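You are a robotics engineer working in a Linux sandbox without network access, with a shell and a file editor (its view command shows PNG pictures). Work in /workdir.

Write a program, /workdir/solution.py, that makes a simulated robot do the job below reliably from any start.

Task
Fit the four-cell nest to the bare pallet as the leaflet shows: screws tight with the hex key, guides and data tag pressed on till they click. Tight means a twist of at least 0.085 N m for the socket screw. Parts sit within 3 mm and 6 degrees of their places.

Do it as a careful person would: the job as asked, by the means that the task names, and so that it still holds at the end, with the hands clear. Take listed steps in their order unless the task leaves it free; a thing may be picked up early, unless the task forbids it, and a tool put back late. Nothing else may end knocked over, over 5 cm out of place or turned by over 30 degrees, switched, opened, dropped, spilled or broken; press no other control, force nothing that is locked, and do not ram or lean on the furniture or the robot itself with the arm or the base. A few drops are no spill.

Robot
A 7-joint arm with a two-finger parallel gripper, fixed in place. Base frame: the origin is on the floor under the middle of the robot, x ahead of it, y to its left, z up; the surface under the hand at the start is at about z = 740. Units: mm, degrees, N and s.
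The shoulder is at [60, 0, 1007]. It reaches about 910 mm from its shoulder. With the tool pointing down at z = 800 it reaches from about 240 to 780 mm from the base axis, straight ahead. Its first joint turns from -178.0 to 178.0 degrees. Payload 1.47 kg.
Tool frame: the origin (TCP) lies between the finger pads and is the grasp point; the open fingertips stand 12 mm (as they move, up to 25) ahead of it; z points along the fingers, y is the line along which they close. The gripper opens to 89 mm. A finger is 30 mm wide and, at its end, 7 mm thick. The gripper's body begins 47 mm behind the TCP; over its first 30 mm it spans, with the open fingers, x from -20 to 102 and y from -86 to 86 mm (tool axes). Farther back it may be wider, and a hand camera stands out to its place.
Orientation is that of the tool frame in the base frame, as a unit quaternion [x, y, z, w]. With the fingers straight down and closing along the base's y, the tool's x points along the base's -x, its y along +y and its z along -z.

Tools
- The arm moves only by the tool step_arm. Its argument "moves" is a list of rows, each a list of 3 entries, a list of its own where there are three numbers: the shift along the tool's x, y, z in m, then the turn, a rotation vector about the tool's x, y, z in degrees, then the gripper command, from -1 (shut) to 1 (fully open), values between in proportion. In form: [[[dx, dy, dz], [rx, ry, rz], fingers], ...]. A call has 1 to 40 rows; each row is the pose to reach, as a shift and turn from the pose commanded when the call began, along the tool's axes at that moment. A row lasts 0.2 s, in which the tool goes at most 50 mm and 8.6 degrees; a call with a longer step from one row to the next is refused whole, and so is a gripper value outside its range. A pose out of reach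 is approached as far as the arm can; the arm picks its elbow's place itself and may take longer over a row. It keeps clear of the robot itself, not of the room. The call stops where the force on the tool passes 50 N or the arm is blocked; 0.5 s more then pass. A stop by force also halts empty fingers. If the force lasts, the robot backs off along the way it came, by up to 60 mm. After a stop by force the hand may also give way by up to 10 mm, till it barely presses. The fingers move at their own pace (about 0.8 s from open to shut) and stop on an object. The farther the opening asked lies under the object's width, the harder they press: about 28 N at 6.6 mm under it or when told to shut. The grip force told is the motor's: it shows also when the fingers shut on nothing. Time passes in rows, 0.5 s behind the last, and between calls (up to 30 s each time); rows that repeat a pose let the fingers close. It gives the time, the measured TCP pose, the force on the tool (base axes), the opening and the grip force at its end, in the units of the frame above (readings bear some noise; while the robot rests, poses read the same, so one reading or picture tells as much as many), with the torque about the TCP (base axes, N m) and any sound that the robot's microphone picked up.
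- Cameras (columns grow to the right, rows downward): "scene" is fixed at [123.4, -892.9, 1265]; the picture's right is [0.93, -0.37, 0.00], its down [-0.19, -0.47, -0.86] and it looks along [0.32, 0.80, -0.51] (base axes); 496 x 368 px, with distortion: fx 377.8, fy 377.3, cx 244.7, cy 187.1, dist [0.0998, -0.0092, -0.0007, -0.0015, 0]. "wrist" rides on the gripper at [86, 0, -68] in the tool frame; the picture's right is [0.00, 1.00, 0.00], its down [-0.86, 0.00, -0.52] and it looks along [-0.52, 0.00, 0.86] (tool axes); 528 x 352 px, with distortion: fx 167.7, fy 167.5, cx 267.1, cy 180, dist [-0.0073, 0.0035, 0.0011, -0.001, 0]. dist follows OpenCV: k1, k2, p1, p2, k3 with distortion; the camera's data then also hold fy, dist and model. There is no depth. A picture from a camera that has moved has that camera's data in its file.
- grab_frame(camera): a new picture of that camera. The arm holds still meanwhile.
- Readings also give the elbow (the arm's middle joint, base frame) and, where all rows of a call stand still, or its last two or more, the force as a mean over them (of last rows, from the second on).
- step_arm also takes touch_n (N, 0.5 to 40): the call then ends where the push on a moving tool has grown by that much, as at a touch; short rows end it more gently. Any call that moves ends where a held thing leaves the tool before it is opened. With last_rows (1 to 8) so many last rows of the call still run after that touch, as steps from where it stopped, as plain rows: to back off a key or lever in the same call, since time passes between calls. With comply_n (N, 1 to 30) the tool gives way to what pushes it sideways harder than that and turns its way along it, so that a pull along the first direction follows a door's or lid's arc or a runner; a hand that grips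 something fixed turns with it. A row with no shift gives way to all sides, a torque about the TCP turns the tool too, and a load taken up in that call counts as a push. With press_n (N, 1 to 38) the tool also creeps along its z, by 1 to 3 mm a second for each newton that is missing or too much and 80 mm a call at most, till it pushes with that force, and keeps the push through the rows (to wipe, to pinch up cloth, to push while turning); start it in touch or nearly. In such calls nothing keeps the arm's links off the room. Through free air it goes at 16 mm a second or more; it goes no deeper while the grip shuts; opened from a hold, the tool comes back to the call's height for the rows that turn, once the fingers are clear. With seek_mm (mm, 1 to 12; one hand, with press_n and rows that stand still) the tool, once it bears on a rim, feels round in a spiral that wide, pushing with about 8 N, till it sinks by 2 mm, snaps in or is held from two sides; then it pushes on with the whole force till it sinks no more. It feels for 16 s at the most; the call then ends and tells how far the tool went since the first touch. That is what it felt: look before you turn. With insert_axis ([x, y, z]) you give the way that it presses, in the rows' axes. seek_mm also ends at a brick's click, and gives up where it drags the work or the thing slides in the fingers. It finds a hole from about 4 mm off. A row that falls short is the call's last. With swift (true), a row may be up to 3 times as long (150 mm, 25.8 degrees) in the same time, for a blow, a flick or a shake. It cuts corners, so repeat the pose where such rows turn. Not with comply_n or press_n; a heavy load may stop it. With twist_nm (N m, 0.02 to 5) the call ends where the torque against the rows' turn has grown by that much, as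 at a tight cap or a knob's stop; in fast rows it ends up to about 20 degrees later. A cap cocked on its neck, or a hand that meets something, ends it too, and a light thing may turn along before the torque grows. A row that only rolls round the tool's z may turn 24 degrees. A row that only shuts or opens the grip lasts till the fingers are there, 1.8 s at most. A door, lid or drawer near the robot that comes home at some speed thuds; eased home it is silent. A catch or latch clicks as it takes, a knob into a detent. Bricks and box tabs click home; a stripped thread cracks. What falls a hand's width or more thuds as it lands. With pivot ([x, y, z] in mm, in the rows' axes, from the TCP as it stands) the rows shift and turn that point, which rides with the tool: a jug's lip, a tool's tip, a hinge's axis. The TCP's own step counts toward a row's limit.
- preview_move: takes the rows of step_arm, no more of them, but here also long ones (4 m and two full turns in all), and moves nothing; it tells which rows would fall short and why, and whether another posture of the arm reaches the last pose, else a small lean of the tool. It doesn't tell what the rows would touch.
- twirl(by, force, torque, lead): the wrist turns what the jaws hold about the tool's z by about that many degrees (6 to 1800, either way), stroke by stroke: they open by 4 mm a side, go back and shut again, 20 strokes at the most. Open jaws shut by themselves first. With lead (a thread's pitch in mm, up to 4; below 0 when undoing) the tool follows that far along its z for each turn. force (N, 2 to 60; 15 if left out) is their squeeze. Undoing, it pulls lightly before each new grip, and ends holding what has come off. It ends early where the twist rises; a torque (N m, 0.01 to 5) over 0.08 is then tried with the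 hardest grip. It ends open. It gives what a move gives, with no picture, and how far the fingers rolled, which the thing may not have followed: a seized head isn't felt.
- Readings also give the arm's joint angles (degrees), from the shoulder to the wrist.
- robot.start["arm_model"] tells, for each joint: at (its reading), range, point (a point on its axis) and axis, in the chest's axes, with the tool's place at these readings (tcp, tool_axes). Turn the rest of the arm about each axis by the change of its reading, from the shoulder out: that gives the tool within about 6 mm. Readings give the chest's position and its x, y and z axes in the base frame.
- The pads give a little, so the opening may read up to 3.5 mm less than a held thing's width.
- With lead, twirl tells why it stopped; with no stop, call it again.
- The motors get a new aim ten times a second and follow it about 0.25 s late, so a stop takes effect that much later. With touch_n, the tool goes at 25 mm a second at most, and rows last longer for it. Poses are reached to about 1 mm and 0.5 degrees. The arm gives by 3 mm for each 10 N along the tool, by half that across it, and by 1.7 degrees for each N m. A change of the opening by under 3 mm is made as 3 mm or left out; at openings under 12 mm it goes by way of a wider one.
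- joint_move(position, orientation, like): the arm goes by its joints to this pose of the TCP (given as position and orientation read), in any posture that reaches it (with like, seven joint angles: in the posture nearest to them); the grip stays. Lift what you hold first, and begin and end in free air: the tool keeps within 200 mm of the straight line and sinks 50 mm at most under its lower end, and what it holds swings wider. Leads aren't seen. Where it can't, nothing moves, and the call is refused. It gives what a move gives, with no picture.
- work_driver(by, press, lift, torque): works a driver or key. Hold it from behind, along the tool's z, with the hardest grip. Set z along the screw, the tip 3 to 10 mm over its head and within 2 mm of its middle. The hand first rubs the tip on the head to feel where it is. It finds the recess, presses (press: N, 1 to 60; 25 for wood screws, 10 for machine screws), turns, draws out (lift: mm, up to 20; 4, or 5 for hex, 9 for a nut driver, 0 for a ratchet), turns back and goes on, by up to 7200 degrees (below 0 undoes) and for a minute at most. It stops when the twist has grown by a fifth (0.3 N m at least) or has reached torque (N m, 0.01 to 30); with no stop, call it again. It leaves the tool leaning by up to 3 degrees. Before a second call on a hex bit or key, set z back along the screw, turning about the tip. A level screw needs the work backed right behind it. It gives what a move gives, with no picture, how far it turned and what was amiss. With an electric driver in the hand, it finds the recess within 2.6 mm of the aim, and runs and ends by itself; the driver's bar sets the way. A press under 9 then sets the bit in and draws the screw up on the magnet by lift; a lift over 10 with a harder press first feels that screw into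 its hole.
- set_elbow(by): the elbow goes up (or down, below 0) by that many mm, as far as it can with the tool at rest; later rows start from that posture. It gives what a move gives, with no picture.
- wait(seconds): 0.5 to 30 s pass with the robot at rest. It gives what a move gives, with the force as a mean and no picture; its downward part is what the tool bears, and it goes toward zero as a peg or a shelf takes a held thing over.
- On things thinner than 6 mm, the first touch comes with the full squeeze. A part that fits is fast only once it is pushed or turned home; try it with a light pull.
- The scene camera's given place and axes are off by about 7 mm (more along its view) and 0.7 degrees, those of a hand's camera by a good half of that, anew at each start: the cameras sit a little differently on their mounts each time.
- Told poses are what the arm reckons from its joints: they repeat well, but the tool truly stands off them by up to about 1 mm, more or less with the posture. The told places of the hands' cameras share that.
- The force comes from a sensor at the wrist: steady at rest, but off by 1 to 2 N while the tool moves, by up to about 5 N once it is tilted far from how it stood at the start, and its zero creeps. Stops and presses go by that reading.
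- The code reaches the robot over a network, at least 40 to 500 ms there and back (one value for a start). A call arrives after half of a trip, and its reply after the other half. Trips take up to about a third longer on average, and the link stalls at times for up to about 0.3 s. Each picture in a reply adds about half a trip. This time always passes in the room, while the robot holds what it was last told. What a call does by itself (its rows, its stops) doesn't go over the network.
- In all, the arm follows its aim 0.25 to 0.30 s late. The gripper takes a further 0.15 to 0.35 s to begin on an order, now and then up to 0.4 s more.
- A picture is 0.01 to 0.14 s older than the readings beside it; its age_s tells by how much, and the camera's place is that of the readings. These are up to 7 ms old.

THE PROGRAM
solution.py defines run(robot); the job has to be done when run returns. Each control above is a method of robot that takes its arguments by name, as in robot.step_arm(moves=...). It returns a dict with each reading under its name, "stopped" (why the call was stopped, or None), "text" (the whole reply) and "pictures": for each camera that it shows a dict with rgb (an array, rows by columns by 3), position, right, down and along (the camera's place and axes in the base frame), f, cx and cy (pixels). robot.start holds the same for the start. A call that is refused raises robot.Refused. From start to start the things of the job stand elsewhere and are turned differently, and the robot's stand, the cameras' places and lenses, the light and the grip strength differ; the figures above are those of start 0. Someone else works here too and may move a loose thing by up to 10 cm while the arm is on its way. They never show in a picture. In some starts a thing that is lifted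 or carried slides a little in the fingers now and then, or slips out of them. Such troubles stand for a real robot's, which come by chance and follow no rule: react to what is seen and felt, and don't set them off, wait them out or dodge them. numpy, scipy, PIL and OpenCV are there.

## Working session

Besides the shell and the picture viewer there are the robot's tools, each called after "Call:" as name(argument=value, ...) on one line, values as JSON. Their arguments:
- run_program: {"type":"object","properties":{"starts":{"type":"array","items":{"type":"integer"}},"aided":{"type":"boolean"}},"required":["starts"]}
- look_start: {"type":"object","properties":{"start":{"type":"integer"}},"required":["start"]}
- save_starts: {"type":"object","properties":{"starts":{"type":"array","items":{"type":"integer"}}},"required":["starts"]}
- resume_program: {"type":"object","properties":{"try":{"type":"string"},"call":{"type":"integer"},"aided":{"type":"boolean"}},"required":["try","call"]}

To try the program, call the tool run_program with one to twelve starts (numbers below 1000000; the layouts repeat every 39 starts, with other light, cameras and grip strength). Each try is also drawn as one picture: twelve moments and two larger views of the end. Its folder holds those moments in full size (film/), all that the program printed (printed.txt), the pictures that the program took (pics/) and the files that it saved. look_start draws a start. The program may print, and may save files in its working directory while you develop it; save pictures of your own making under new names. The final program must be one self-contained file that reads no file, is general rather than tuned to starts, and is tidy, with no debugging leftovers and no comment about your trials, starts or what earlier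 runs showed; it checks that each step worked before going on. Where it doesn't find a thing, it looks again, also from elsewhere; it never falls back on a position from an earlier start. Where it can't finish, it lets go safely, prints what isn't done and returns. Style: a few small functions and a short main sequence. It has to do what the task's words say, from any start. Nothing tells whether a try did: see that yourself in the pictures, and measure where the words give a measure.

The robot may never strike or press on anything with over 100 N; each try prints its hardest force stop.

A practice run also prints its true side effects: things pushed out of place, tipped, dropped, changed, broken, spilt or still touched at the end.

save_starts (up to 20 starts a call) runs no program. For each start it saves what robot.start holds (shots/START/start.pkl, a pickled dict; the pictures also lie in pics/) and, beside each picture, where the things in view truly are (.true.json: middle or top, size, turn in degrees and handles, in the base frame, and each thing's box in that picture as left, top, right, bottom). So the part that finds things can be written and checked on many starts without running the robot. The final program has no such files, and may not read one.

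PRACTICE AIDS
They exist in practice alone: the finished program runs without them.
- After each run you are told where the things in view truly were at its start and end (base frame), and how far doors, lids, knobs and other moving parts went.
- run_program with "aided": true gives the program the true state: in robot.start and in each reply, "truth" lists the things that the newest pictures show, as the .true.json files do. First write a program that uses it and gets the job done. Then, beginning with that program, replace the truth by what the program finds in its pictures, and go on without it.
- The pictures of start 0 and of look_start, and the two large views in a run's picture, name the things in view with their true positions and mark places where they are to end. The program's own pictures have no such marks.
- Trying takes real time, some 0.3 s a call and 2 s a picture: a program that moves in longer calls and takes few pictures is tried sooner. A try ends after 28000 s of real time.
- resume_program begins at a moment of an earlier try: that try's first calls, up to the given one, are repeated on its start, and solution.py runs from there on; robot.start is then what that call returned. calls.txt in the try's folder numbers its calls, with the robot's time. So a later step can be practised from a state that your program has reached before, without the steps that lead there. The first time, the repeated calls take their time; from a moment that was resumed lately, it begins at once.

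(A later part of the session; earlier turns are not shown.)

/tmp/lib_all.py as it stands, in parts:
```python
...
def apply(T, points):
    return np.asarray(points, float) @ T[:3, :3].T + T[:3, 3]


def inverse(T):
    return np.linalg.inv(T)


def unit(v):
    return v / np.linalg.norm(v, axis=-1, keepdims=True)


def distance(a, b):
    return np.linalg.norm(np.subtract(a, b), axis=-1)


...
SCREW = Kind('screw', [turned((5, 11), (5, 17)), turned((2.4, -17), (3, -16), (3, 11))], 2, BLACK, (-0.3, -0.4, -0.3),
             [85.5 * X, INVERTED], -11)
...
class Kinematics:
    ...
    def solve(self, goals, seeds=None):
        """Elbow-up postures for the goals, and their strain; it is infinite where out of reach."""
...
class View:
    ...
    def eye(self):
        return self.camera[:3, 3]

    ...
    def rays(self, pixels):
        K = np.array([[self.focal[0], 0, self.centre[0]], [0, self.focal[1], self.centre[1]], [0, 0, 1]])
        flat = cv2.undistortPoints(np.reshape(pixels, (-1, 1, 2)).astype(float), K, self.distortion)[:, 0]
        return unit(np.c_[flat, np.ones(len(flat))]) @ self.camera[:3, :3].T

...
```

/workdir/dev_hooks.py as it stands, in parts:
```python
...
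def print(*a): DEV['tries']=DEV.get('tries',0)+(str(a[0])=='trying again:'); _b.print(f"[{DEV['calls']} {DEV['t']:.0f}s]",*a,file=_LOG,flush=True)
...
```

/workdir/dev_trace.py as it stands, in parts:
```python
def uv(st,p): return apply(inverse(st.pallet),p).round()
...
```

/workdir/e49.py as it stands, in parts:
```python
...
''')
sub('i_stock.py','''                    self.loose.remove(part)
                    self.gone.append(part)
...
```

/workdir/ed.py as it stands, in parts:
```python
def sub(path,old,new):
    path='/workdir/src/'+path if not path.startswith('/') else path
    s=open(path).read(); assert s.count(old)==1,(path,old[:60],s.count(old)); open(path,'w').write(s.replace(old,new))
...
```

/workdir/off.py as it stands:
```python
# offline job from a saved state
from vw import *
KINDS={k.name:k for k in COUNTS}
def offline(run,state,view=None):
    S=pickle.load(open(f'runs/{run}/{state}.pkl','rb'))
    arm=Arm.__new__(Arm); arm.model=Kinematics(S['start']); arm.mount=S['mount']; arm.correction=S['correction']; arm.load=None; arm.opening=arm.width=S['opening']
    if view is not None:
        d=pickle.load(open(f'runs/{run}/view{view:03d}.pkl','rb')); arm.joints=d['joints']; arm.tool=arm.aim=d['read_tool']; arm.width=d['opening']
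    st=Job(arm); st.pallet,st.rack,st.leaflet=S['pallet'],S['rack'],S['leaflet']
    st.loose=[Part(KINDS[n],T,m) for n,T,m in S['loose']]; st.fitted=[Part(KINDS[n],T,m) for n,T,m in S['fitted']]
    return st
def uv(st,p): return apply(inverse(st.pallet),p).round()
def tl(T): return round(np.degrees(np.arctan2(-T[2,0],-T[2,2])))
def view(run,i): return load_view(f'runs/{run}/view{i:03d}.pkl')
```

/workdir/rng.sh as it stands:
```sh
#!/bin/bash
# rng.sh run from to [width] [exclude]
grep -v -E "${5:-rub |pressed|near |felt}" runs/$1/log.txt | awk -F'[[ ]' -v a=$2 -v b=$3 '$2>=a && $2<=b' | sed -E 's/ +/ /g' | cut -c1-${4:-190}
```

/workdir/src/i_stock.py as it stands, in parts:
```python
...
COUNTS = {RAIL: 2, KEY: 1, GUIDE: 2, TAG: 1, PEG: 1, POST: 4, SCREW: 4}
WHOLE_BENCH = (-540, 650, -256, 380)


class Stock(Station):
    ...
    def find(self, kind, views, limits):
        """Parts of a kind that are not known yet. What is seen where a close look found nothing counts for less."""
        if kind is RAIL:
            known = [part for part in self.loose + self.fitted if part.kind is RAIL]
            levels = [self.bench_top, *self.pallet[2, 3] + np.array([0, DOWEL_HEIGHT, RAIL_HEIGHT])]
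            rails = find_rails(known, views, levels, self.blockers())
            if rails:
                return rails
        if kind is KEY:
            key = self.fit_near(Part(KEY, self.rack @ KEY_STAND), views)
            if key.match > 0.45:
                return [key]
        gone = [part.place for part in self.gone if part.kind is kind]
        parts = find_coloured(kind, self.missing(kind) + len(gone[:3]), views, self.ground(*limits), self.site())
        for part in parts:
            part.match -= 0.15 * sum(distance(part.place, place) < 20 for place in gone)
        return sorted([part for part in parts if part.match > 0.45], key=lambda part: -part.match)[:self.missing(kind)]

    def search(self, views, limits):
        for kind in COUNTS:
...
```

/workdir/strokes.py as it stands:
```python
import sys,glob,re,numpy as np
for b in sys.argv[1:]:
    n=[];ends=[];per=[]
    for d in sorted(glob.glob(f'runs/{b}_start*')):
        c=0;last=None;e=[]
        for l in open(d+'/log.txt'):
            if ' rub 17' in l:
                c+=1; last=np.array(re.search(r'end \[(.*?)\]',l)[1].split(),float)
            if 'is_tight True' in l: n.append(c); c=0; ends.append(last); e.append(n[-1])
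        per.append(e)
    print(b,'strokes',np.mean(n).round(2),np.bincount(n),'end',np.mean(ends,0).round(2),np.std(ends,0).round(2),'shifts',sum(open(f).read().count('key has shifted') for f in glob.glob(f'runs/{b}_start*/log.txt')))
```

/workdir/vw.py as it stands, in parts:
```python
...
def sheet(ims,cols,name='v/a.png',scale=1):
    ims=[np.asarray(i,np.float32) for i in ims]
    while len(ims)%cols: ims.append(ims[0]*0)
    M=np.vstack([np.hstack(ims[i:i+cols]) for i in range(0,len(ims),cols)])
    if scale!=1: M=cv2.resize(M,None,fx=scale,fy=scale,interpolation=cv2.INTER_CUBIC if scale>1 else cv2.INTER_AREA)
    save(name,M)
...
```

Call:
run_program(starts=[142,165,200,201,202,203,204,205,206,207,208,209], aided=true)

```text
start 142: the program ran to its end; ended at 1575 s after 951 calls; force stops 0; side effects: none; picture: runs/046_start142/film.png
truly, at the start (base frame, mm): nest rail middle [457.0, 269.0, 751.0], turned 5.0 degrees; stop post middle [629.0, -219.0, 756.0], turned -13.0 degrees; stop post middle [245.0, -194.0, 756.0], turned 84.0 degrees; nest rail middle [480.0, 406.0, 751.0], turned -19.0 degrees; stop post middle [253.0, -343.0, 756.0], turned -52.0 degrees; stop post middle [496.0, -257.0, 760.0], turned -15.0 degrees; coding peg middle [660.0, -285.0, 759.0], turned 167.0 degrees; side guide middle [264.0, 270.0, 749.0], turned 92.0 degrees; socket screw middle [377.0, -499.0, 744.0], turned -62.0 degrees; socket screw middle [267.0, -393.0, 744.0], turned 160.0 degrees; side guide middle [260.0, -100.0, 749.0], turned 136.0 degrees; socket screw middle [300.0, -459.0, 744.0], turned -159.0 degrees; socket screw middle [595.0, -48.0, 744.0], turned -42.0 degrees; data tag middle [248.0, 101.0, 748.0], turned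 173.0 degrees; bare pallet middle [442.0, 5.0, 761.0], turned -90.0 degrees; hex key middle [472.0, -385.0, 796.0], turned 0.0 degrees
truly, at the end (base frame, mm): nest rail middle [487.0, 5.0, 781.0], turned -90.0 degrees; stop post middle [488.0, -66.0, 796.0], turned -41.0 degrees; stop post middle [397.0, 76.0, 796.0], turned 70.0 degrees; nest rail middle [397.0, 5.0, 781.0], turned -90.0 degrees; stop post middle [487.0, 76.0, 796.0], turned 82.0 degrees; stop post middle [397.0, -66.0, 796.0], turned -78.0 degrees; coding peg middle [402.0, -175.0, 777.0], turned -150.0 degrees; side guide middle [529.0, 5.0, 790.0], turned -90.0 degrees; socket screw middle [397.0, 113.0, 781.0], turned 45.0 degrees; socket screw middle [487.0, 113.0, 781.0], turned 28.0 degrees; side guide middle [356.0, 5.0, 790.0], turned 90.0 degrees; data tag middle [442.0, 185.0, 778.0], turned -123.0 degrees; hex key middle [471.0, -385.0, 796.0], turned 0.0 degrees; bare pallet middle [442.0, 5.0, 761.0], turned -90.0 degrees; prismatic cell middle [482.0, -708.0, 793.0], turned -90.0 degrees; leaflet middle [758.0, -18.0, 873.0], turned -89.0 degrees

start 165: the program ran to its end; ended at 1459 s after 837 calls; force stops 0; side effects: none; picture: runs/046_start165/film.png
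truly, at the start (base frame, mm): nest rail middle [101.0, 523.0, 751.0], turned -138.0 degrees; stop post middle [639.0, 337.0, 756.0], turned -91.0 degrees; stop post middle [661.0, -10.0, 748.0], turned 44.0 degrees; nest rail middle [136.0, 728.0, 751.0], turned 9.0 degrees; stop post middle [420.0, 90.0, 756.0], turned 127.0 degrees; stop post middle [743.0, 150.0, 756.0], turned 114.0 degrees; coding peg middle [777.0, 176.0, 759.0], turned -67.0 degrees; side guide middle [291.0, 231.0, 760.0], turned -66.0 degrees; socket screw middle [665.0, 276.0, 744.0], turned -29.0 degrees; socket screw middle [492.0, 37.0, 744.0], turned -42.0 degrees; side guide middle [353.0, 144.0, 749.0], turned 38.0 degrees; socket screw middle [442.0, 58.0, 744.0], turned 178.0 degrees; socket screw middle [594.0, 92.0, 748.0], turned 144.0 degrees; data tag middle [163.0, 359.0, 748.0], turned -64.0 degrees; bare pallet middle [380.0, 387.0, 761.0], turned -45.0 degrees
truly, at the end (base frame, mm): nest rail middle [412.0, 419.0, 781.0], turned 135.0 degrees; stop post middle [462.0, 368.0, 796.0], turned -96.0 degrees; stop post middle [298.0, 405.0, 796.0], turned 128.0 degrees; nest rail middle [348.0, 355.0, 781.0], turned -45.0 degrees; stop post middle [362.0, 469.0, 796.0], turned 135.0 degrees; stop post middle [399.0, 305.0, 796.0], turned -172.0 degrees; coding peg middle [479.0, 231.0, 777.0], turned -100.0 degrees; side guide middle [441.0, 448.0, 790.0], turned -45.0 degrees; socket screw middle [488.0, 342.0, 781.0], turned 91.0 degrees; side guide middle [319.0, 326.0, 790.0], turned 135.0 degrees; data tag middle [253.0, 514.0, 778.0], turned -34.0 degrees; hex key middle [677.0, 132.0, 796.0], turned 45.0 degrees; bare pallet middle [380.0, 387.0, 761.0],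 turned -45.0 degrees; prismatic cell middle [912.0, -89.0, 793.0], turned -45.0 degrees; leaflet middle [649.0, 556.0, 873.0], turned -48.0 degrees; bridge busbar middle [829.0, -182.0, 750.0], turned -49.0 degrees

start 200: the program ran to its end; ended at 1529 s after 845 calls; force stops 0; side effects: none; picture: runs/046_start200/film.png
truly, at the start (base frame, mm): nest rail middle [509.0, 320.0, 751.0], turned -4.0 degrees; stop post middle [603.0, -209.0, 756.0], turned -103.0 degrees; stop post middle [272.0, -198.0, 756.0], turned 6.0 degrees; nest rail middle [474.0, 432.0, 751.0], turned 28.0 degrees; stop post middle [336.0, -247.0, 760.0], turned 165.0 degrees; stop post middle [283.0, -137.0, 756.0], turned 175.0 degrees; coding peg middle [247.0, 60.0, 759.0], turned -5.0 degrees; side guide middle [269.0, 266.0, 749.0], turned 119.0 degrees; socket screw middle [282.0, -235.0, 744.0], turned 123.0 degrees; socket screw middle [534.0, -246.0, 746.0], turned 102.0 degrees; side guide middle [228.0, -16.0, 749.0], turned -118.0 degrees; socket screw middle [466.0, -383.0, 746.0], turned -36.0 degrees; socket screw middle [670.0, -226.0, 744.0], turned -8.0 degrees; data tag middle [201.0, -97.0, 748.0], turned 53.0 degrees; bare pallet middle [442.0, 55.0, 761.0], turned -90.0 degrees
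truly, at the end (base frame, mm): nest rail middle [487.0, 55.0, 781.0], turned -90.0 degrees; stop post middle [488.0, -16.0, 796.0], turned -88.0 degrees; stop post middle [397.0, -16.0, 796.0], turned 5.0 degrees; nest rail middle [397.0, 55.0, 781.0], turned -90.0 degrees; stop post middle [488.0, 126.0, 796.0], turned -105.0 degrees; stop post middle [397.0, 127.0, 796.0], turned 161.0 degrees; coding peg middle [402.0, -125.0, 777.0], turned -5.0 degrees; side guide middle [356.0, 55.0, 790.0], turned -90.0 degrees; side guide middle [529.0, 55.0, 790.0], turned -90.0 degrees; socket screw middle [397.0, -53.0, 781.0], turned 95.0 degrees; data tag middle [442.0, 235.0, 778.0], turned 39.0 degrees; hex key middle [472.0, -335.0, 796.0], turned 0.0 degrees; bare pallet middle [442.0, 55.0, 761.0], turned -90.0 degrees; leaflet middle [733.0, 24.0, 873.0], turned -91.0 degrees; prismatic cell middle [482.0, -658.0, 793.0], turned -90.0 degrees

start 201: the program ran to its end; ended at 2182 s after 1160 calls; force stops 0; side effects: none; picture: runs/046_start201/film.png
truly, at the start (base frame, mm): nest rail middle [142.0, 550.0, 751.0], turned 43.0 degrees; stop post middle [447.0, 68.0, 756.0], turned 150.0 degrees; stop post middle [490.0, 53.0, 756.0], turned -170.0 degrees; nest rail middle [148.0, 712.0, 751.0], turned -113.0 degrees; stop post middle [546.0, 458.0, 756.0], turned -28.0 degrees; stop post middle [717.0, 53.0, 756.0], turned -167.0 degrees; coding peg middle [506.0, -30.0, 759.0], turned 175.0 degrees; side guide middle [202.0, 318.0, 749.0], turned -45.0 degrees; socket screw middle [384.0, 105.0, 744.0], turned -132.0 degrees; socket screw middle [544.0, 208.0, 744.0], turned -98.0 degrees; side guide middle [347.0,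 176.0, 749.0], turned 122.0 degrees; socket screw middle [468.0, -2.0, 744.0], turned -144.0 degrees; socket screw middle [601.0, 17.0, 748.0], turned 132.0 degrees; data tag middle [105.0, 398.0, 748.0], turned -28.0 degrees; hex key middle [677.0, 132.0, 796.0], turned 45.0 degrees; bare pallet middle [380.0, 387.0, 761.0], turned -45.0 degrees
truly, at the end (base frame, mm): nest rail middle [412.0, 419.0, 781.0], turned -45.0 degrees; stop post middle [362.0, 469.0, 796.0], turned -123.0 degrees; stop post middle [398.0, 305.0, 796.0], turned -108.0 degrees; nest rail middle [348.0, 355.0, 781.0], turned 135.0 degrees; stop post middle [462.0, 369.0, 796.0], turned -49.0 degrees; stop post middle [298.0, 405.0, 796.0], turned -66.0 degrees; coding peg middle [479.0, 232.0, 777.0], turned -177.0 degrees; side guide middle [319.0, 326.0, 790.0], turned -45.0 degrees; side guide middle [441.0, 448.0, 790.0], turned 135.0 degrees; socket screw middle [424.0, 279.0, 781.0], turned -18.0 degrees; socket screw middle [488.0, 342.0, 781.0], turned -108.0 degrees; data tag middle [253.0, 514.0, 778.0], turned -9.0 degrees; hex key middle [677.0, 132.0, 796.0], turned 45.0 degrees; bare pallet middle [380.0, 387.0, 761.0], turned -45.0 degrees; prismatic cell middle [912.0, -89.0, 793.0], turned -45.0 degrees; bridge busbar middle [829.0, -182.0, 750.0], turned -49.0 degrees

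start 202: the program ran to its end; ended at 1643 s after 829 calls; force stops 0; side effects: none; picture: runs/046_start202/film.png
truly, at the start (base frame, mm): nest rail middle [213.0, 598.0, 751.0], turned 47.0 degrees; stop post middle [499.0, 2.0, 756.0], turned 180.0 degrees; stop post middle [495.0, 485.0, 756.0], turned -65.0 degrees; nest rail middle [87.0, 605.0, 751.0], turned -153.0 degrees; stop post middle [741.0, 247.0, 756.0], turned 116.0 degrees; stop post middle [380.0, 146.0, 756.0], turned -143.0 degrees; coding peg middle [518.0, -36.0, 759.0], turned -54.0 degrees; side guide middle [301.0, 234.0, 749.0], turned 133.0 degrees; socket screw middle [792.0, 199.0, 744.0], turned 91.0 degrees; socket screw middle [492.0, 58.0, 744.0], turned 171.0 degrees; side guide middle [406.0, 81.0, 749.0], turned 149.0 degrees; socket screw middle [349.0, 188.0, 744.0], turned -43.0 degrees; socket screw middle [654.0, -10.0, 744.0], turned -124.0 degrees; data tag middle [218.0, 319.0, 748.0], turned 78.0 degrees; bare pallet middle [380.0, 387.0, 761.0], turned -45.0 degrees; leaflet middle [599.0, 584.0, 873.0], turned -43.0 degrees
truly, at the end (base frame, mm): nest rail middle [348.0, 355.0, 781.0], turned -45.0 degrees; stop post middle [462.0, 369.0, 796.0], turned -110.0 degrees; stop post middle [361.0, 469.0, 796.0], turned -79.0 degrees; nest rail middle [412.0, 419.0, 781.0], turned 135.0 degrees; stop post middle [297.0, 405.0, 796.0], turned 123.0 degrees; stop post middle [398.0, 305.0, 796.0], turned -99.0 degrees; coding peg middle [479.0, 231.0, 777.0], turned 25.0 degrees; side guide middle [319.0, 326.0, 790.0], turned -45.0 degrees; socket screw middle [488.0, 342.0, 781.0], turned 48.0 degrees; side guide middle [441.0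, 448.0, 790.0], turned 135.0 degrees; data tag middle [253.0, 514.0, 778.0], turned 45.0 degrees; hex key middle [675.0, 132.0, 796.0], turned 45.0 degrees; bare pallet middle [380.0, 387.0, 761.0], turned -45.0 degrees; prismatic cell middle [912.0, -89.0, 793.0], turned -45.0 degrees; bridge busbar middle [829.0, -182.0, 750.0], turned -49.0 degrees

start 203: the program ran to its end; ended at 1772 s after 1121 calls; force stops 0; side effects: none; picture: runs/046_start203/film.png
truly, at the start (base frame, mm): nest rail middle [203.0, 573.0, 751.0], turned 47.0 degrees; stop post middle [793.0, 354.0, 756.0], turned 45.0 degrees; stop post middle [475.0, 128.0, 756.0], turned 88.0 degrees; nest rail middle [122.0, 663.0, 751.0], turned -150.0 degrees; stop post middle [720.0, 52.0, 760.0], turned 35.0 degrees; stop post middle [380.0, 201.0, 756.0], turned -8.0 degrees; coding peg middle [448.0, 158.0, 759.0], turned -42.0 degrees; side guide middle [332.0, 250.0, 749.0], turned 158.0 degrees; socket screw middle [520.0, 94.0, 744.0], turned -178.0 degrees; socket screw middle [771.0, 62.0, 744.0], turned -89.0 degrees; side guide middle [571.0, 24.0, 749.0], turned -140.0 degrees; socket screw middle [614.0, 438.0, 744.0], turned 16.0 degrees; socket screw middle [695.0, 89.0, 748.0], turned -54.0 degrees; data tag middle [256.0, 317.0, 748.0], turned 100.0 degrees
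truly, at the end (base frame, mm): nest rail middle [419.0, 355.0, 781.0], turned -45.0 degrees; stop post middle [470.0, 305.0, 796.0], turned 88.0 degrees; stop post middle [532.0, 368.0, 796.0], turned 126.0 degrees; nest rail middle [482.0, 419.0, 781.0], turned 135.0 degrees; stop post middle [432.0, 469.0, 796.0], turned 52.0 degrees; coding peg middle [550.0, 231.0, 777.0], turned -31.0 degrees; side guide middle [389.0, 326.0, 790.0], turned 135.0 degrees; socket screw middle [559.0, 342.0, 781.0], turned 8.0 degrees; side guide middle [512.0, 448.0, 790.0], turned 135.0 degrees; socket screw middle [495.0, 279.0, 781.0], turned 90.0 degrees; hex key middle [747.0, 132.0, 796.0], turned 45.0 degrees; prismatic cell middle [983.0, -89.0, 793.0], turned -45.0 degrees; bridge busbar middle [899.0, -182.0, 750.0], turned -49.0 degrees; bare pallet middle [451.0, 387.0, 761.0], turned -45.0 degrees

start 204: the program ran to its end; ended at 1887 s after 1081 calls; force stops 0; side effects: none; picture: runs/046_start204/film.png
truly, at the start (base frame, mm): nest rail middle [101.0, 523.0, 751.0], turned -138.0 degrees; stop post middle [639.0, 337.0, 756.0], turned -91.0 degrees; stop post middle [661.0, -10.0, 748.0], turned 44.0 degrees; nest rail middle [136.0, 728.0, 751.0], turned 9.0 degrees; stop post middle [420.0, 90.0, 756.0], turned 127.0 degrees; stop post middle [743.0, 150.0, 756.0], turned 114.0 degrees; coding peg middle [777.0, 176.0, 759.0], turned -67.0 degrees; side guide middle [291.0, 231.0, 760.0], turned -66.0 degrees; socket screw middle [665.0, 276.0, 744.0], turned -29.0 degrees; socket screw middle [492.0, 37.0, 744.0], turned -42.0 degrees; side guide middle [353.0, 144.0, 749.0], turned 38.0 degrees; socket screw middle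 [442.0, 58.0, 744.0], turned 178.0 degrees; socket screw middle [594.0, 92.0, 748.0], turned 144.0 degrees; data tag middle [163.0, 359.0, 748.0], turned -64.0 degrees; bare pallet middle [380.0, 387.0, 761.0], turned -45.0 degrees
truly, at the end (base frame, mm): nest rail middle [412.0, 419.0, 781.0], turned 134.0 degrees; stop post middle [461.0, 368.0, 796.0], turned -78.0 degrees; stop post middle [297.0, 405.0, 796.0], turned 81.0 degrees; nest rail middle [348.0, 355.0, 781.0], turned -45.0 degrees; stop post middle [398.0, 305.0, 796.0], turned -2.0 degrees; stop post middle [361.0, 469.0, 796.0], turned 155.0 degrees; coding peg middle [478.0, 231.0, 777.0], turned -99.0 degrees; side guide middle [441.0, 448.0, 790.0], turned 135.0 degrees; side guide middle [319.0, 326.0, 790.0], turned -45.0 degrees; data tag middle [252.0, 514.0, 778.0], turned -85.0 degrees; hex key middle [678.0, 132.0, 796.0], turned 45.0 degrees; bare pallet middle [380.0, 387.0, 761.0], turned -45.0 degrees; leaflet middle [649.0, 556.0, 873.0], turned -48.0 degrees; prismatic cell middle [912.0, -89.0, 793.0], turned -45.0 degrees

start 205: the program ran to its end; ended at 1603 s after 861 calls; force stops 0; side effects: none; picture: runs/046_start205/film.png
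truly, at the start (base frame, mm): nest rail middle [520.0, 338.0, 751.0], turned -3.0 degrees; stop post middle [638.0, -266.0, 756.0], turned 102.0 degrees; stop post middle [349.0, -212.0, 756.0], turned -134.0 degrees; nest rail middle [487.0, 469.0, 751.0], turned 134.0 degrees; stop post middle [389.0, -383.0, 756.0], turned 132.0 degrees; stop post middle [365.0, -249.0, 756.0], turned 170.0 degrees; coding peg middle [690.0, -199.0, 759.0], turned 91.0 degrees; side guide middle [313.0, 107.0, 749.0], turned 17.0 degrees; socket screw middle [412.0, -197.0, 746.0], turned 66.0 degrees; socket screw middle [295.0, -228.0, 744.0], turned 131.0 degrees; side guide middle [317.0, -114.0, 749.0], turned -77.0 degrees; socket screw middle [330.0, -14.0, 744.0], turned -105.0 degrees; socket screw middle [711.0, -254.0, 744.0], turned -174.0 degrees; data tag middle [321.0, 230.0, 748.0], turned -111.0 degrees; bare pallet middle [492.0, 55.0, 761.0], turned -90.0 degrees
truly, at the end (base frame, mm): nest rail middle [447.0, 55.0, 781.0], turned -90.0 degrees; stop post middle [537.0, 127.0, 796.0], turned 118.0 degrees; stop post middle [447.0, 126.0, 796.0], turned -132.0 degrees; nest rail middle [537.0, 55.0, 781.0], turned 90.0 degrees; stop post middle [447.0, -16.0, 796.0], turned -146.0 degrees; stop post middle [537.0, -15.0, 796.0], turned 174.0 degrees; coding peg middle [452.0, -125.0, 777.0], turned 72.0 degrees; side guide middle [406.0, 55.0, 790.0], turned 90.0 degrees; side guide middle [579.0, 55.0, 790.0], turned -90.0 degrees; data tag middle [492.0, 235.0, 778.0], turned -87.0 degrees; hex key middle [522.0, -335.0, 796.0], turned 0.0 degrees; bare pallet middle [492.0, 55.0, 761.0], turned -90.0 degrees; prismatic cell middle [532.0, -658.0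, 793.0], turned -90.0 degrees

start 206: the program ran to its end; ended at 1629 s after 906 calls; force stops 0; side effects: none; picture: runs/046_start206/film.png
truly, at the start (base frame, mm): nest rail middle [461.0, 283.0, 751.0], turned -12.0 degrees; stop post middle [277.0, -417.0, 756.0], turned -47.0 degrees; stop post middle [451.0, -453.0, 756.0], turned 162.0 degrees; nest rail middle [515.0, 407.0, 751.0], turned 154.0 degrees; stop post middle [645.0, -366.0, 756.0], turned 135.0 degrees; stop post middle [661.0, -320.0, 756.0], turned 87.0 degrees; coding peg middle [350.0, -322.0, 750.0], turned 100.0 degrees; side guide middle [312.0, 111.0, 749.0], turned -84.0 degrees; socket screw middle [460.0, -354.0, 748.0], turned 10.0 degrees; socket screw middle [427.0, -248.0, 746.0], turned -177.0 degrees; side guide middle [274.0, -290.0, 749.0], turned -101.0 degrees; socket screw middle [330.0, -284.0, 744.0], turned 121.0 degrees; socket screw middle [624.0, -272.0, 744.0], turned -156.0 degrees; data tag middle [301.0, -186.0, 748.0], turned -53.0 degrees; hex key middle [522.0, -385.0, 796.0], turned 0.0 degrees; bare pallet middle [492.0, 5.0, 761.0], turned -90.0 degrees
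truly, at the end (base frame, mm): nest rail middle [447.0, 5.0, 781.0], turned -90.0 degrees; stop post middle [538.0, 76.0, 796.0], turned 94.0 degrees; stop post middle [537.0, -66.0, 796.0], turned 166.0 degrees; nest rail middle [537.0, 5.0, 781.0], turned 90.0 degrees; stop post middle [447.0, 76.0, 796.0], turned -125.0 degrees; stop post middle [447.0, -66.0, 796.0], turned 48.0 degrees; coding peg middle [452.0, -175.0, 777.0], turned 131.0 degrees; side guide middle [406.0, 5.0, 790.0], turned 90.0 degrees; side guide middle [579.0, 5.0, 790.0], turned -90.0 degrees; data tag middle [492.0, 185.0, 778.0], turned -53.0 degrees; hex key middle [523.0, -385.0, 796.0], turned 0.0 degrees; bare pallet middle [492.0, 5.0, 761.0], turned -90.0 degrees; leaflet middle [817.0, -3.0, 873.0], turned -92.0 degrees; prismatic cell middle [532.0, -708.0, 793.0], turned -90.0 degrees

start 207: the program ran to its end; ended at 1813 s after 981 calls; force stops 0; side effects: none; picture: runs/046_start207/film.png
truly, at the start (base frame, mm): nest rail middle [263.0, 660.0, 751.0], turned -142.0 degrees; stop post middle [552.0, 462.0, 756.0], turned 82.0 degrees; stop post middle [572.0, -9.0, 756.0], turned -136.0 degrees; nest rail middle [72.0, 662.0, 751.0], turned 10.0 degrees; stop post middle [705.0, 272.0, 756.0], turned 129.0 degrees; stop post middle [576.0, 63.0, 760.0], turned 25.0 degrees; coding peg middle [768.0, 157.0, 759.0], turned 90.0 degrees; side guide middle [216.0, 294.0, 749.0], turned 51.0 degrees; socket screw middle [514.0, 188.0, 744.0], turned -33.0 degrees; socket screw middle [387.0, 122.0, 744.0], turned -111.0 degrees; side guide middle [308.0, 209.0, 749.0], turned 98.0 degrees; socket screw middle [482.0, 31.0, 744.0],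 turned 166.0 degrees; socket screw middle [427.0, 60.0, 744.0], turned -73.0 degrees; data tag middle [79.0, 485.0, 748.0], turned 35.0 degrees
truly, at the end (base frame, mm): nest rail middle [348.0, 355.0, 781.0], turned 135.0 degrees; stop post middle [362.0, 469.0, 796.0], turned 124.0 degrees; stop post middle [462.0, 369.0, 796.0], turned -136.0 degrees; nest rail middle [412.0, 419.0, 781.0], turned -45.0 degrees; stop post middle [398.0, 305.0, 796.0], turned 98.0 degrees; stop post middle [298.0, 406.0, 796.0], turned -57.0 degrees; coding peg middle [479.0, 231.0, 777.0], turned 76.0 degrees; side guide middle [319.0, 326.0, 790.0], turned -45.0 degrees; side guide middle [441.0, 448.0, 790.0], turned 135.0 degrees; socket screw middle [488.0, 342.0, 781.0], turned 33.0 degrees; data tag middle [253.0, 514.0, 778.0], turned 31.0 degrees; hex key middle [677.0, 133.0, 796.0], turned 45.0 degrees; bare pallet middle [380.0, 387.0, 761.0], turned -45.0 degrees; prismatic cell middle [912.0, -89.0, 793.0], turned -45.0 degrees; bridge busbar middle [829.0, -182.0, 750.0], turned -49.0 degrees; leaflet middle [661.0, 567.0, 873.0], turned -44.0 degrees

start 208: the program ran to its end; ended at 1672 s after 956 calls; force stops 0; side effects: none; picture: runs/046_start208/film.png
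truly, at the start (base frame, mm): nest rail middle [453.0, 322.0, 751.0], turned 163.0 degrees; stop post middle [279.0, -282.0, 756.0], turned -116.0 degrees; stop post middle [459.0, -421.0, 760.0], turned -41.0 degrees; nest rail middle [440.0, 469.0, 751.0], turned 164.0 degrees; stop post middle [637.0, -285.0, 756.0], turned 150.0 degrees; stop post middle [307.0, -364.0, 756.0], turned 69.0 degrees; coding peg middle [449.0, -358.0, 763.0], turned -179.0 degrees; side guide middle [280.0, -67.0, 749.0], turned -99.0 degrees; socket screw middle [629.0, -332.0, 744.0], turned -93.0 degrees; socket screw middle [534.0, -505.0, 744.0], turned 144.0 degrees; side guide middle [312.0, -202.0, 749.0], turned 175.0 degrees; socket screw middle [353.0, -323.0, 744.0], turned 143.0 degrees; socket screw middle [399.0, -239.0, 744.0], turned -113.0 degrees; data tag middle [302.0, 50.0, 748.0], turned 4.0 degrees; bare pallet middle [492.0, 5.0, 761.0], turned -90.0 degrees
truly, at the end (base frame, mm): nest rail middle [537.0, 5.0, 781.0], turned 90.0 degrees; stop post middle [448.0, 76.0, 796.0], turned -109.0 degrees; stop post middle [538.0, -66.0, 796.0], turned 33.0 degrees; nest rail middle [447.0, 5.0, 781.0], turned 90.0 degrees; stop post middle [537.0, 76.0, 796.0], turned 146.0 degrees; stop post middle [448.0, -66.0, 796.0], turned 83.0 degrees; coding peg middle [452.0, -175.0, 777.0], turned -151.0 degrees; side guide middle [406.0, 5.0, 790.0], turned -90.0 degrees; socket screw middle [447.0, -103.0, 781.0], turned 41.0 degrees; side guide middle [579.0, 5.0, 790.0], turned -90.0 degrees; socket screw middle [537.0, -103.0, 781.0], turned -151.0 degrees; data tag middle [492.0, 185.0, 778.0], turned 67.0 degrees; hex key middle [523.0, -385.0, 796.0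], turned 0.0 degrees; prismatic cell middle [532.0, -708.0, 793.0], turned -90.0 degrees; bridge busbar middle [407.0, -715.0, 750.0], turned -94.0 degrees; prismatic cell middle [532.0, -766.0, 793.0], turned -90.0 degrees

start 209: the program ran to its end; ended at 1905 s after 968 calls; force stops 0; side effects: none; picture: runs/046_start209/film.png
truly, at the start (base frame, mm): nest rail middle [450.0, 369.0, 751.0], turned 3.0 degrees; stop post middle [263.0, -180.0, 756.0], turned 173.0 degrees; stop post middle [360.0, -262.0, 760.0], turned 138.0 degrees; nest rail middle [321.0, 464.0, 751.0], turned 20.0 degrees; stop post middle [562.0, -237.0, 756.0], turned 9.0 degrees; stop post middle [558.0, -199.0, 756.0], turned -126.0 degrees; coding peg middle [678.0, -150.0, 759.0], turned -19.0 degrees; side guide middle [272.0, 186.0, 749.0], turned -77.0 degrees; socket screw middle [255.0, 2.0, 744.0], turned -163.0 degrees; socket screw middle [327.0, -184.0, 746.0], turned 140.0 degrees; side guide middle [245.0, 90.0, 749.0], turned -67.0 degrees; socket screw middle [264.0, -277.0, 744.0], turned 118.0 degrees; data tag middle [536.0, 493.0, 748.0], turned 84.0 degrees; hex key middle [472.0, -285.0, 796.0], turned 0.0 degrees; bare pallet middle [442.0, 105.0, 761.0], turned -90.0 degrees
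truly, at the end (base frame, mm): nest rail middle [397.0, 105.0, 781.0], turned -90.0 degrees; stop post middle [397.0, 34.0, 796.0], turned 164.0 degrees; stop post middle [397.0, 176.0, 796.0], turned 156.0 degrees; nest rail middle [487.0, 105.0, 781.0], turned -90.0 degrees; stop post middle [487.0, 176.0, 796.0], turned 97.0 degrees; stop post middle [487.0, 34.0, 796.0], turned -85.0 degrees; coding peg middle [402.0, -75.0, 777.0], turned 55.0 degrees; side guide middle [356.0, 105.0, 790.0], turned -90.0 degrees; socket screw middle [487.0, 213.0, 781.0], turned 139.0 degrees; socket screw middle [397.0, -3.0, 781.0], turned 165.0 degrees; side guide middle [529.0, 105.0, 790.0], turned 90.0 degrees; socket screw middle [397.0, 213.0, 781.0], turned 128.0 degrees; data tag middle [442.0, 285.0, 778.0], turned 41.0 degrees; hex key middle [474.0, -285.0, 796.0], turned 0.0 degrees; bare pallet middle [442.0, 105.0, 761.0], turned -90.0 degrees; leaflet middle [709.0, 171.0, 873.0], turned -88.0 degrees
```

```bash
cd /workdir; cp -r src src_046; for d in runs/046_*; do echo "$d $(tail -1 $d/log.txt | cut -c1-60) drops $(grep -c 'LET FALL' $d/log.txt) refused $(grep -c 'LEAP REF' $d/log.txt) detour $(grep -c detour $d/log.txt) shift $(grep -c 'SHIFT FROM' $d/log.txt)"; done; cat runs/046_*/log.txt | grep -E "trying again|while |viewpoint" | sed -E 's/^\[[^]]*\] //' | sort | uniq -c | sort -rn; grep -h "LEAP REF" runs/046_*/log.txt | sed -E 's/ +/ /g' | cut -c1-220 | head -20; python3 strokes.py 046
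```

```text
runs/046_start142 [950 1574s] the nest is fitted drops 3 refused 0 detour 49 shift 0
runs/046_start165 [825 1458s] the nest is fitted drops 4 refused 11 detour 34 shift 0
runs/046_start200 [844 1527s] the nest is fitted drops 2 refused 0 detour 43 shift 0
runs/046_start201 [1159 2179s] the nest is fitted drops 5 refused 0 detour 56 shift 0
runs/046_start202 [828 1641s] the nest is fitted drops 2 refused 0 detour 42 shift 0
runs/046_start203 [1120 1770s] the nest is fitted drops 5 refused 0 detour 61 shift 0
runs/046_start204 [1080 1885s] the nest is fitted drops 5 refused 0 detour 58 shift 0
runs/046_start205 [860 1600s] the nest is fitted drops 4 refused 0 detour 42 shift 0
runs/046_start206 [905 1627s] the nest is fitted drops 2 refused 0 detour 43 shift 0
runs/046_start207 [980 1811s] the nest is fitted drops 4 refused 0 detour 64 shift 0
runs/046_start208 [955 1671s] the nest is fitted drops 4 refused 0 detour 58 shift 0
runs/046_start209 [967 1903s] the nest is fitted drops 3 refused 0 detour 55 shift 0
     48 trying again: it slipped out of the fingers
      9 trying again: the key has shifted in the fingers
      5 trying again: it is no longer where it was seen
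      3 trying again: something is in the way of the fingers
      2 trying again: the stop post seems to have moved
      2 trying again: the side guide seems to have moved
      2 trying again: the side guide does not go in
      1 trying again: the screw seems to have moved
      1 trying again: the screw is not properly between the fingers
      1 trying again: the screw does not go in
      1 trying again: the rail seems to have moved
      1 trying again: the rail is not properly between the fingers
      1 trying again: the rail does not go in
[158 246s] LEAP REFUSED [106.3 9.2 0.8 134.7 -0.3 36. 47.4] [125. 13. -3. 146. -88. 32. 144.] [-70. 420. 810.] [-94. 378. 756.]
[158 246s] LEAP REFUSED [106.3 9.2 0.8 134.7 -0.3 36. 47.4] [116. 11. -1. 140. -44. 34. 96.] [-70. 420. 810.] [-63. 396. 778.]
[159 249s] LEAP REFUSED [113.3 10.4 -2.3 137.5 -21.8 34.9 71.5] [116. 11. -1. 140. -44. 34. 96.] [-62. 404. 790.] [-63. 396. 778.]
[160 250s] LEAP REFUSED [112. 10.9 0.7 138.7 -33.4 34.6 83.7] [116. 11. -1. 140. -44. 34. 96.] [-61. 400. 783.] [-63. 396. 778.]
[161 251s] LEAP REFUSED [110.3 11.4 4.3 140.2 -46.2 34.6 97.4] [125. 13. -3. 146. -88. 32. 144.] [-62. 396. 777.] [-94. 378. 756.]
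[161 251s] LEAP REFUSED [110.3 11.4 4.3 140.2 -46.2 34.6 97.4] [120. 12. -2. 143. -66. 33. 120.] [-62. 396. 777.] [-74. 389. 767.]
[161 251s] LEAP REFUSED [110.3 11.4 4.3 140.2 -46.2 34.6 97.4] [118. 12. -1. 142. -55. 34. 108.] [-62. 396. 777.] [-67. 392. 772.]
[162 253s] LEAP REFUSED [ 98.9 12.6 17.7 141. -59.7 36.9 111. ] [120. 12. -2. 143. -66. 33. 120.] [-67. 393. 772.] [-74. 389. 767.]
[163 255s] LEAP REFUSED [ 93. 14. 25.7 142.2 -71.5 38.6 123.1] [125. 13. -3. 146. -88. 32. 144.] [-74. 389. 766.] [-94. 378. 756.]
[163 255s] LEAP REFUSED [ 93. 14. 25.7 142.2 -71.5 38.6 123.1] [122. 13. -2. 144. -77. 33. 132.] [-74. 389. 766.] [-83. 384. 761.]
[164 257s] LEAP REFUSED [ 84.7 15.9 35.9 143.8 -83.2 41.1 133.9] [125. 13. -3. 146. -88. 32. 144.] [-82. 385. 761.] [-94. 378. 756.]
046 strokes 7.06 [ 0  0  0  0  0  0  0 45  3] end [ 0.05 -0.02 -8.69] [0.53 0.61 0.45] shifts 9
```

```bash
cd /workdir && ./rng.sh 046_start165 25 215 200 "rub |pressed|near |felt|detour|LEAP|hold|width" | head -50; python3 - <<'E'
from t31 import *
P=sorted(glob.glob('runs/046_start165/view*.pkl')); calls=[pickle.load(open(p,'rb'))['call'] for p in P]
idx=[i for i,c in enumerate(calls) if 150<=c<=172]
st=offline('046_start165','state')
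ims=[]
for i in idx[:6]:
    v=view('046_start165',i); print(i,v.call,uv(st,v.tool[:3,3]),uv(st,v.eye)); ims.append(v.rgb)
sheet(ims,3)
E
```

```text
[30 44s] set up [('rail', [-413.0, 69.0, -19.0], np.float64(1.0)), ('rail', [-294.0, -101.0, -19.0], np.float64(1.0)), ('x key', [390.0, 30.0, 26.0], np.float64(0.87)), ('guide', [47.0, -173.0, -10.0]
[30 44s] === advance rail [ 0. 45. 11.]
[34 66s] take rail [-294. -101. -18.] m1.00 cost 0.9 w 28 43 tilts 0 0 to [ 0. 45. 11.] view 15
[48 84s] inhand fit 16 [-0.1 0.5 0.7] [-0. 0.4 0.1] 0.83 tilt 0
[53 92s] step_arm {'press_n': 10, 'seek_mm': 4} [411.4, 418.6, 797.4] F [-0.5, 0.7, -1.9] w 28.1 ['the tool went since the first touch: [-0.5, -0.4, -11.0]', 'stopped in row 5: it sank and bears again
[53 92s] way in True
[57 97s] DONE rail true-est [0.25 0.66 0.06] tilt 0 0.0 yaw 135.0 -44.9 
[57 97s] === advance rail [ 0. -45. 11.]
[61 104s] take rail [-414. 69. -19.] m1.00 cost 2.4 w 28 43 tilts 15 15 to [ 0. -45. 11.] view 20
[79 126s] inhand fit 21 [0.1 0.3 0.6] [ 0. -0.4 -0. ] 0.83 tilt 15
[84 136s] step_arm {'press_n': 10, 'seek_mm': 4} [344.3, 358.0, 799.1] F [-0.4, 0.4, -2.0] w 28.1 ['the tool went since the first touch: [-0.9, -0.4, -11.1]', 'stopped in row 5: it sank and bears agai
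[84 136s] way in True
[88 142s] DONE rail true-est [-0.18 0.37 0.06] tilt 0 0.0 yaw -45.0 -44.9 
[88 142s] === advance screw [108. 45. 16.]
[93 151s] take screw [280. 123. -26.] m0.89 cost 2.7 w 10 25 tilts -48 38 to [108. 45. 27.] view 25
[113 178s] inhand fit 26 [-1. 0.1 1.8] [ 1.7 -0.4 0.1] 0.82 tilt 38
[120 187s] DONE screw true-est [-0.2 -0.05 0.06] tilt 0 0.0 yaw -60.0 -44.9 
[120 187s] === advance screw [-108. 45. 16.]
[124 196s] take screw [ 326. -168. -26.] m0.90 cost 3.2 w 10 25 tilts 48 -38 to [-108. 45. 27.] view 30
[145 226s] inhand fit 31 [-0.7 0.3 0.6] [ 0.3 -0.2 0.1] 0.83 tilt -38
[152 234s] DONE screw true-est [-0.3 0.38 0.06] tilt 0 0.0 yaw 120.0 -44.9 
[152 234s] === advance screw [108. -45. 16.]
[156 242s] LOOK FOR {} view 35
[156 242s] still missing {}
[156 242s] trying again: it is no longer where it was seen
[166 259s] LOOK FOR {'screw': 1} view 37
[172 270s] still missing {'screw': 1}
[172 270s] trying again: it is no longer where it was seen
[178 282s] take screw [ 276. -188. -26.] m0.90 cost 1.3 w 10 17 tilts 4 4 to [150. -85. 4.] view 42
[200 325s] take screw [151. -85. 4.] m0.85 cost 3.0 w 10 25 tilts -48 38 to [108. -45. 27.] view 45
[213 348s] LET FALL screw [394. 222. 838.] tilt -24
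[213 348s] trying again: it slipped out of the fingers
[213 348s] LOOK FOR {'screw': 1} view 46
32 152 [-130.   45.   95.] [-103.   44.  196.]
33 154 [-525. -136.   54.] [-546.  -55.  118.]
34 156 [-507. -202.   28.] [-513. -176.  129.]
35 158 [-342. -294.   40.] [-362. -213.  104.]
36 166 [-329. -340.  -14.] [-334. -314.   87.]
37 168 [-360. -283.  156.] [-437. -317.  220.]
```

View /workdir/v/a.png

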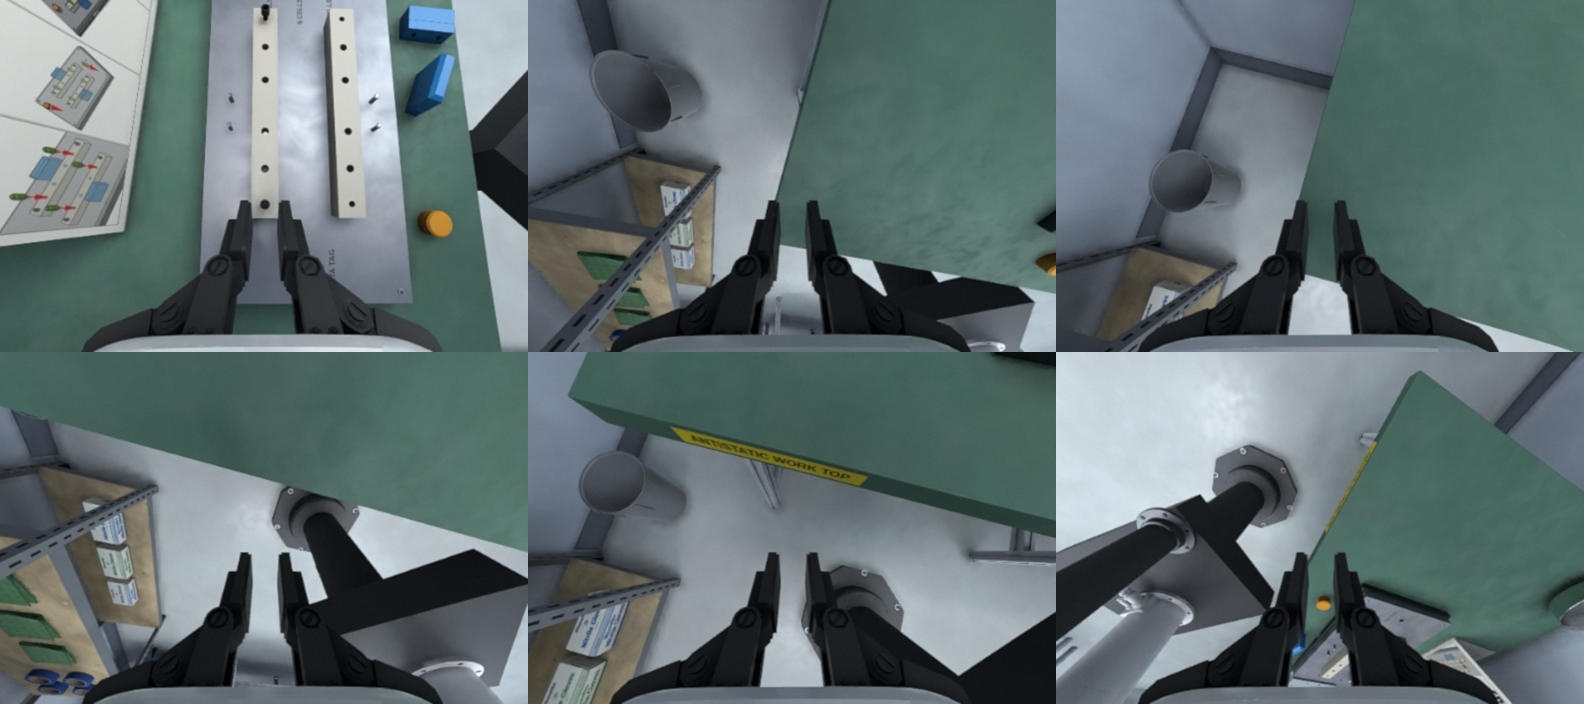

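```bash
cd /workdir && python3 - <<'E'
from t31 import *
import glob
real={};ghost=[]
for f in sorted(glob.glob('runs/04[23456]_start*/state.pkl')):
    S=pickle.load(open(f,'rb'))
    TN={'rail':'nest rail','screw':'socket screw'}
    for n,T,m in S['loose']:
        d=min([distance(t['centre'],T[:3,3]) for t in S['truth'] if t['name']==TN.get(n,n)],default=999)
        if d>15: ghost.append((f[5:17],n,apply(inverse(S['pallet']),T[:3,3]).round(),round(m,2),round(d)))
        else: real.setdefault(n,[]).append(m)
for g in ghost: print(g)
for n,m in real.items(): print(n,len(m),np.sort(m)[:8].round(2))
def tri(obs):
    A=np.zeros((3,3));b=np.zeros(3)
    for v,px in obs:
        r=unit(v.rays(np.array([px],float))[0]); M=np.eye(3)-np.outer(r,r); A+=M; b+=M@v.eye
    return np.linalg.solve(A,b).round()
V={i:view('046_start165',i) for i in (32,33,35,36,37,38,39)}
print('floor base',tri([(V[35],(316,515-352)),(V[37],(1254-1056,485-352))]))
print('white flange',tri([(V[35],(450,675-352)),(V[37],(1160-1056,612-352))]))
sheet([V[37].rgb,V[38].rgb,V[39].rgb,V[35].rgb],2,scale=1.5)
for i in V: print(i,V[i].eye.round())
E
```

```text
('045_start139', 'screw', array([ 168., -150.,  -26.]), np.float64(0.58), 213)
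rail 120 [0.83 0.83 1.   1.   1.   1.   1.   1.  ]
hex key 60 [0.81 0.83 0.85 0.86 0.86 0.86 0.86 0.86]
side guide 120 [0.63 0.63 0.65 0.67 0.68 0.69 0.69 0.69]
data tag 60 [0.66 0.7  0.71 0.71 0.72 0.72 0.73 0.73]
coding peg 60 [0.56 0.67 0.71 0.79 0.79 0.79 0.79 0.81]
stop post 240 [0.52 0.56 0.56 0.6  0.61 0.65 0.68 0.7 ]
screw 233 [0.68 0.7  0.72 0.72 0.72 0.73 0.73 0.73]
floor base [  15. -131. -237.]
white flange [ 83. -52. 734.]
32 [338. 490. 966.]
33 [-46. 733. 888.]
35 [-26. 491. 874.]
36 [-78. 400. 857.]
37 [-153.  471.  990.]
38 [-42. 349. 989.]
39 [ -2. 512. 994.]
```

View /workdir/v/a.png

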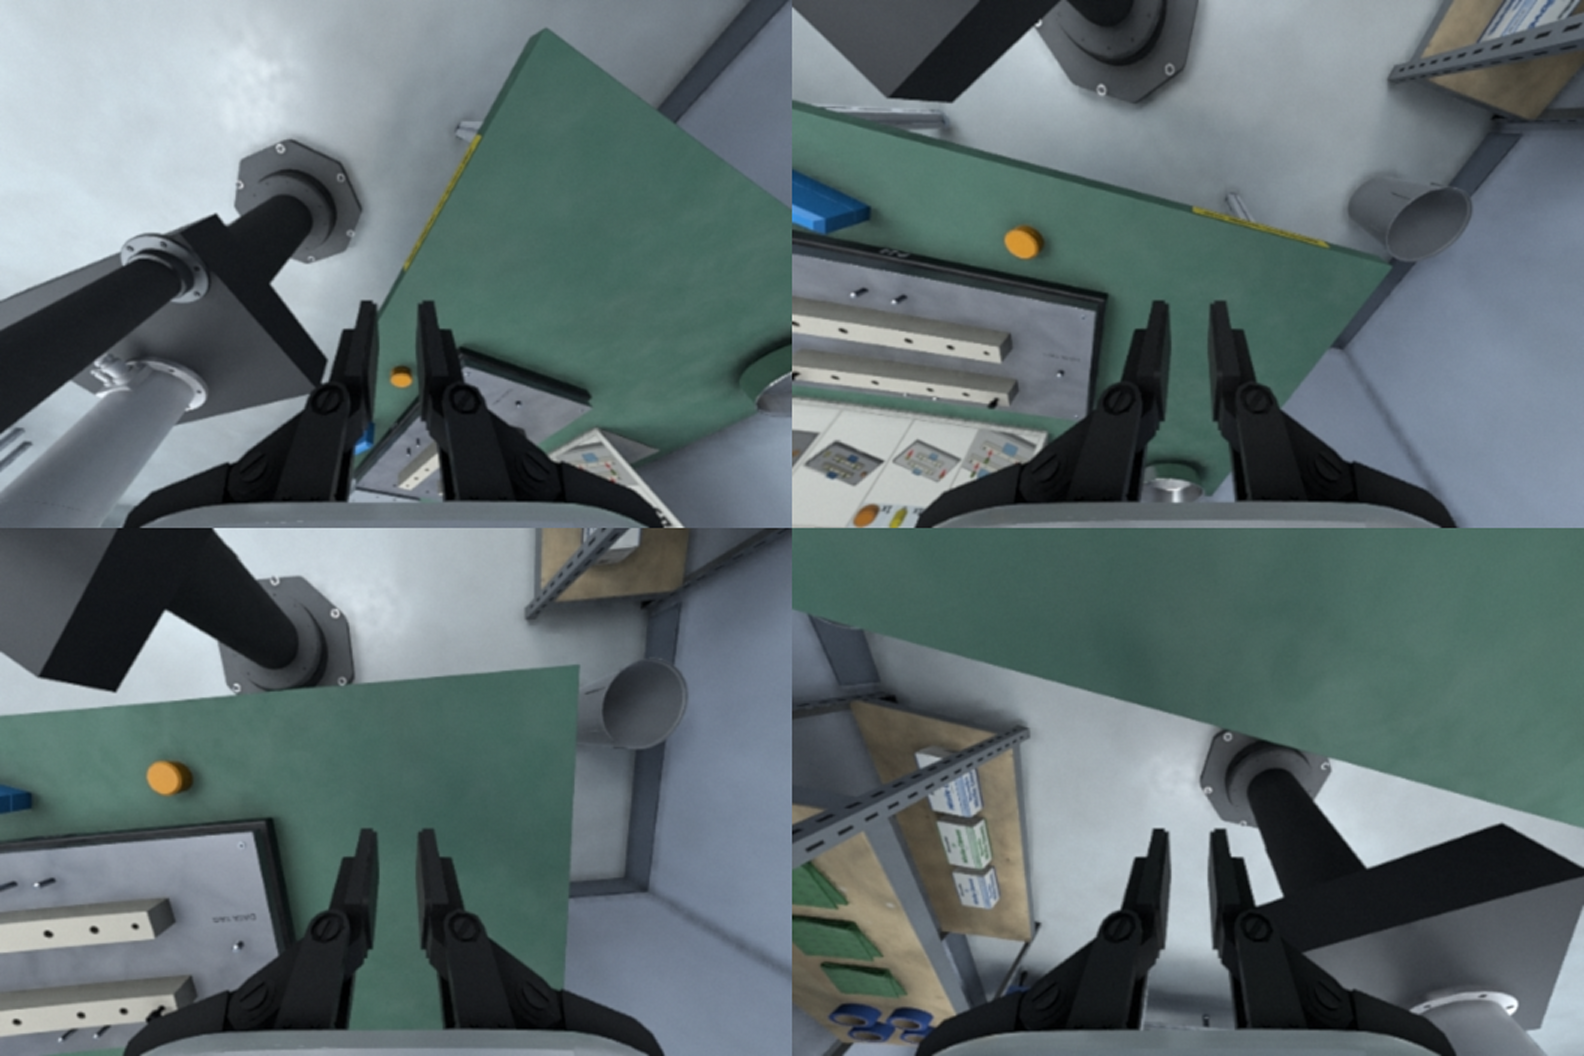

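```bash
cd /workdir && cat > e1.py <<'E'
from ed import *
sub('i_stock.py','''        for part in parts:
            part.match -= 0.15 * sum(distance(part.place, place) < 20 for place in gone)
''','''        for part in parts:
            part.match -= 0.15 * sum(distance(part.place, place) < 20 for place in gone)
            if kind is SCREW and (apply(inverse(self.pallet), part.place)[:2] < BENCH_RIM).any():
                part.match -= 0.2
''')
sub('i_stock.py','''WHOLE_BENCH = (-540, 650, -256, 380)
''','''WHOLE_BENCH = (-540, 650, -256, 380)
BENCH_RIM = (-500, -235)    # beyond it, dark things on the floor are easily taken for screws
''')
E
python3 e1.py; grep -h -o "heard: [a-z ,]*" runs/04[2-6]_*/log.txt | sort | uniq -c; grep -E "MOVED (leaflet|bare)" runs/04[2346]_*/log.txt runs/045_start1[356]*/log.txt | cut -c1-170 | head -30; grep -h "rub " runs/046_*/log.txt | awk '{print $(NF-1)}' | sort -g | tail -5; grep -h "is_tight" runs/046_*/log.txt | awk '{print $4}' | sort | uniq -c; grep -h "rub 4" runs/046_*/log.txt | awk '{print $(NF-1)}' | sort -g | awk '{a[NR]=$1} END {print a[1],a[int(NR/4)],a[int(NR/2)],a[NR]}'
```

```text
    160 heard: snap
     16 heard: thud
      3 heard: thud, thud
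      2 heard: thud, thud, thud
      1 heard: thud, thud, thud, thud
0.43
0.43
0.44
0.47
0.51
     48 True
-0.02 0.02 0.08 0.51
```

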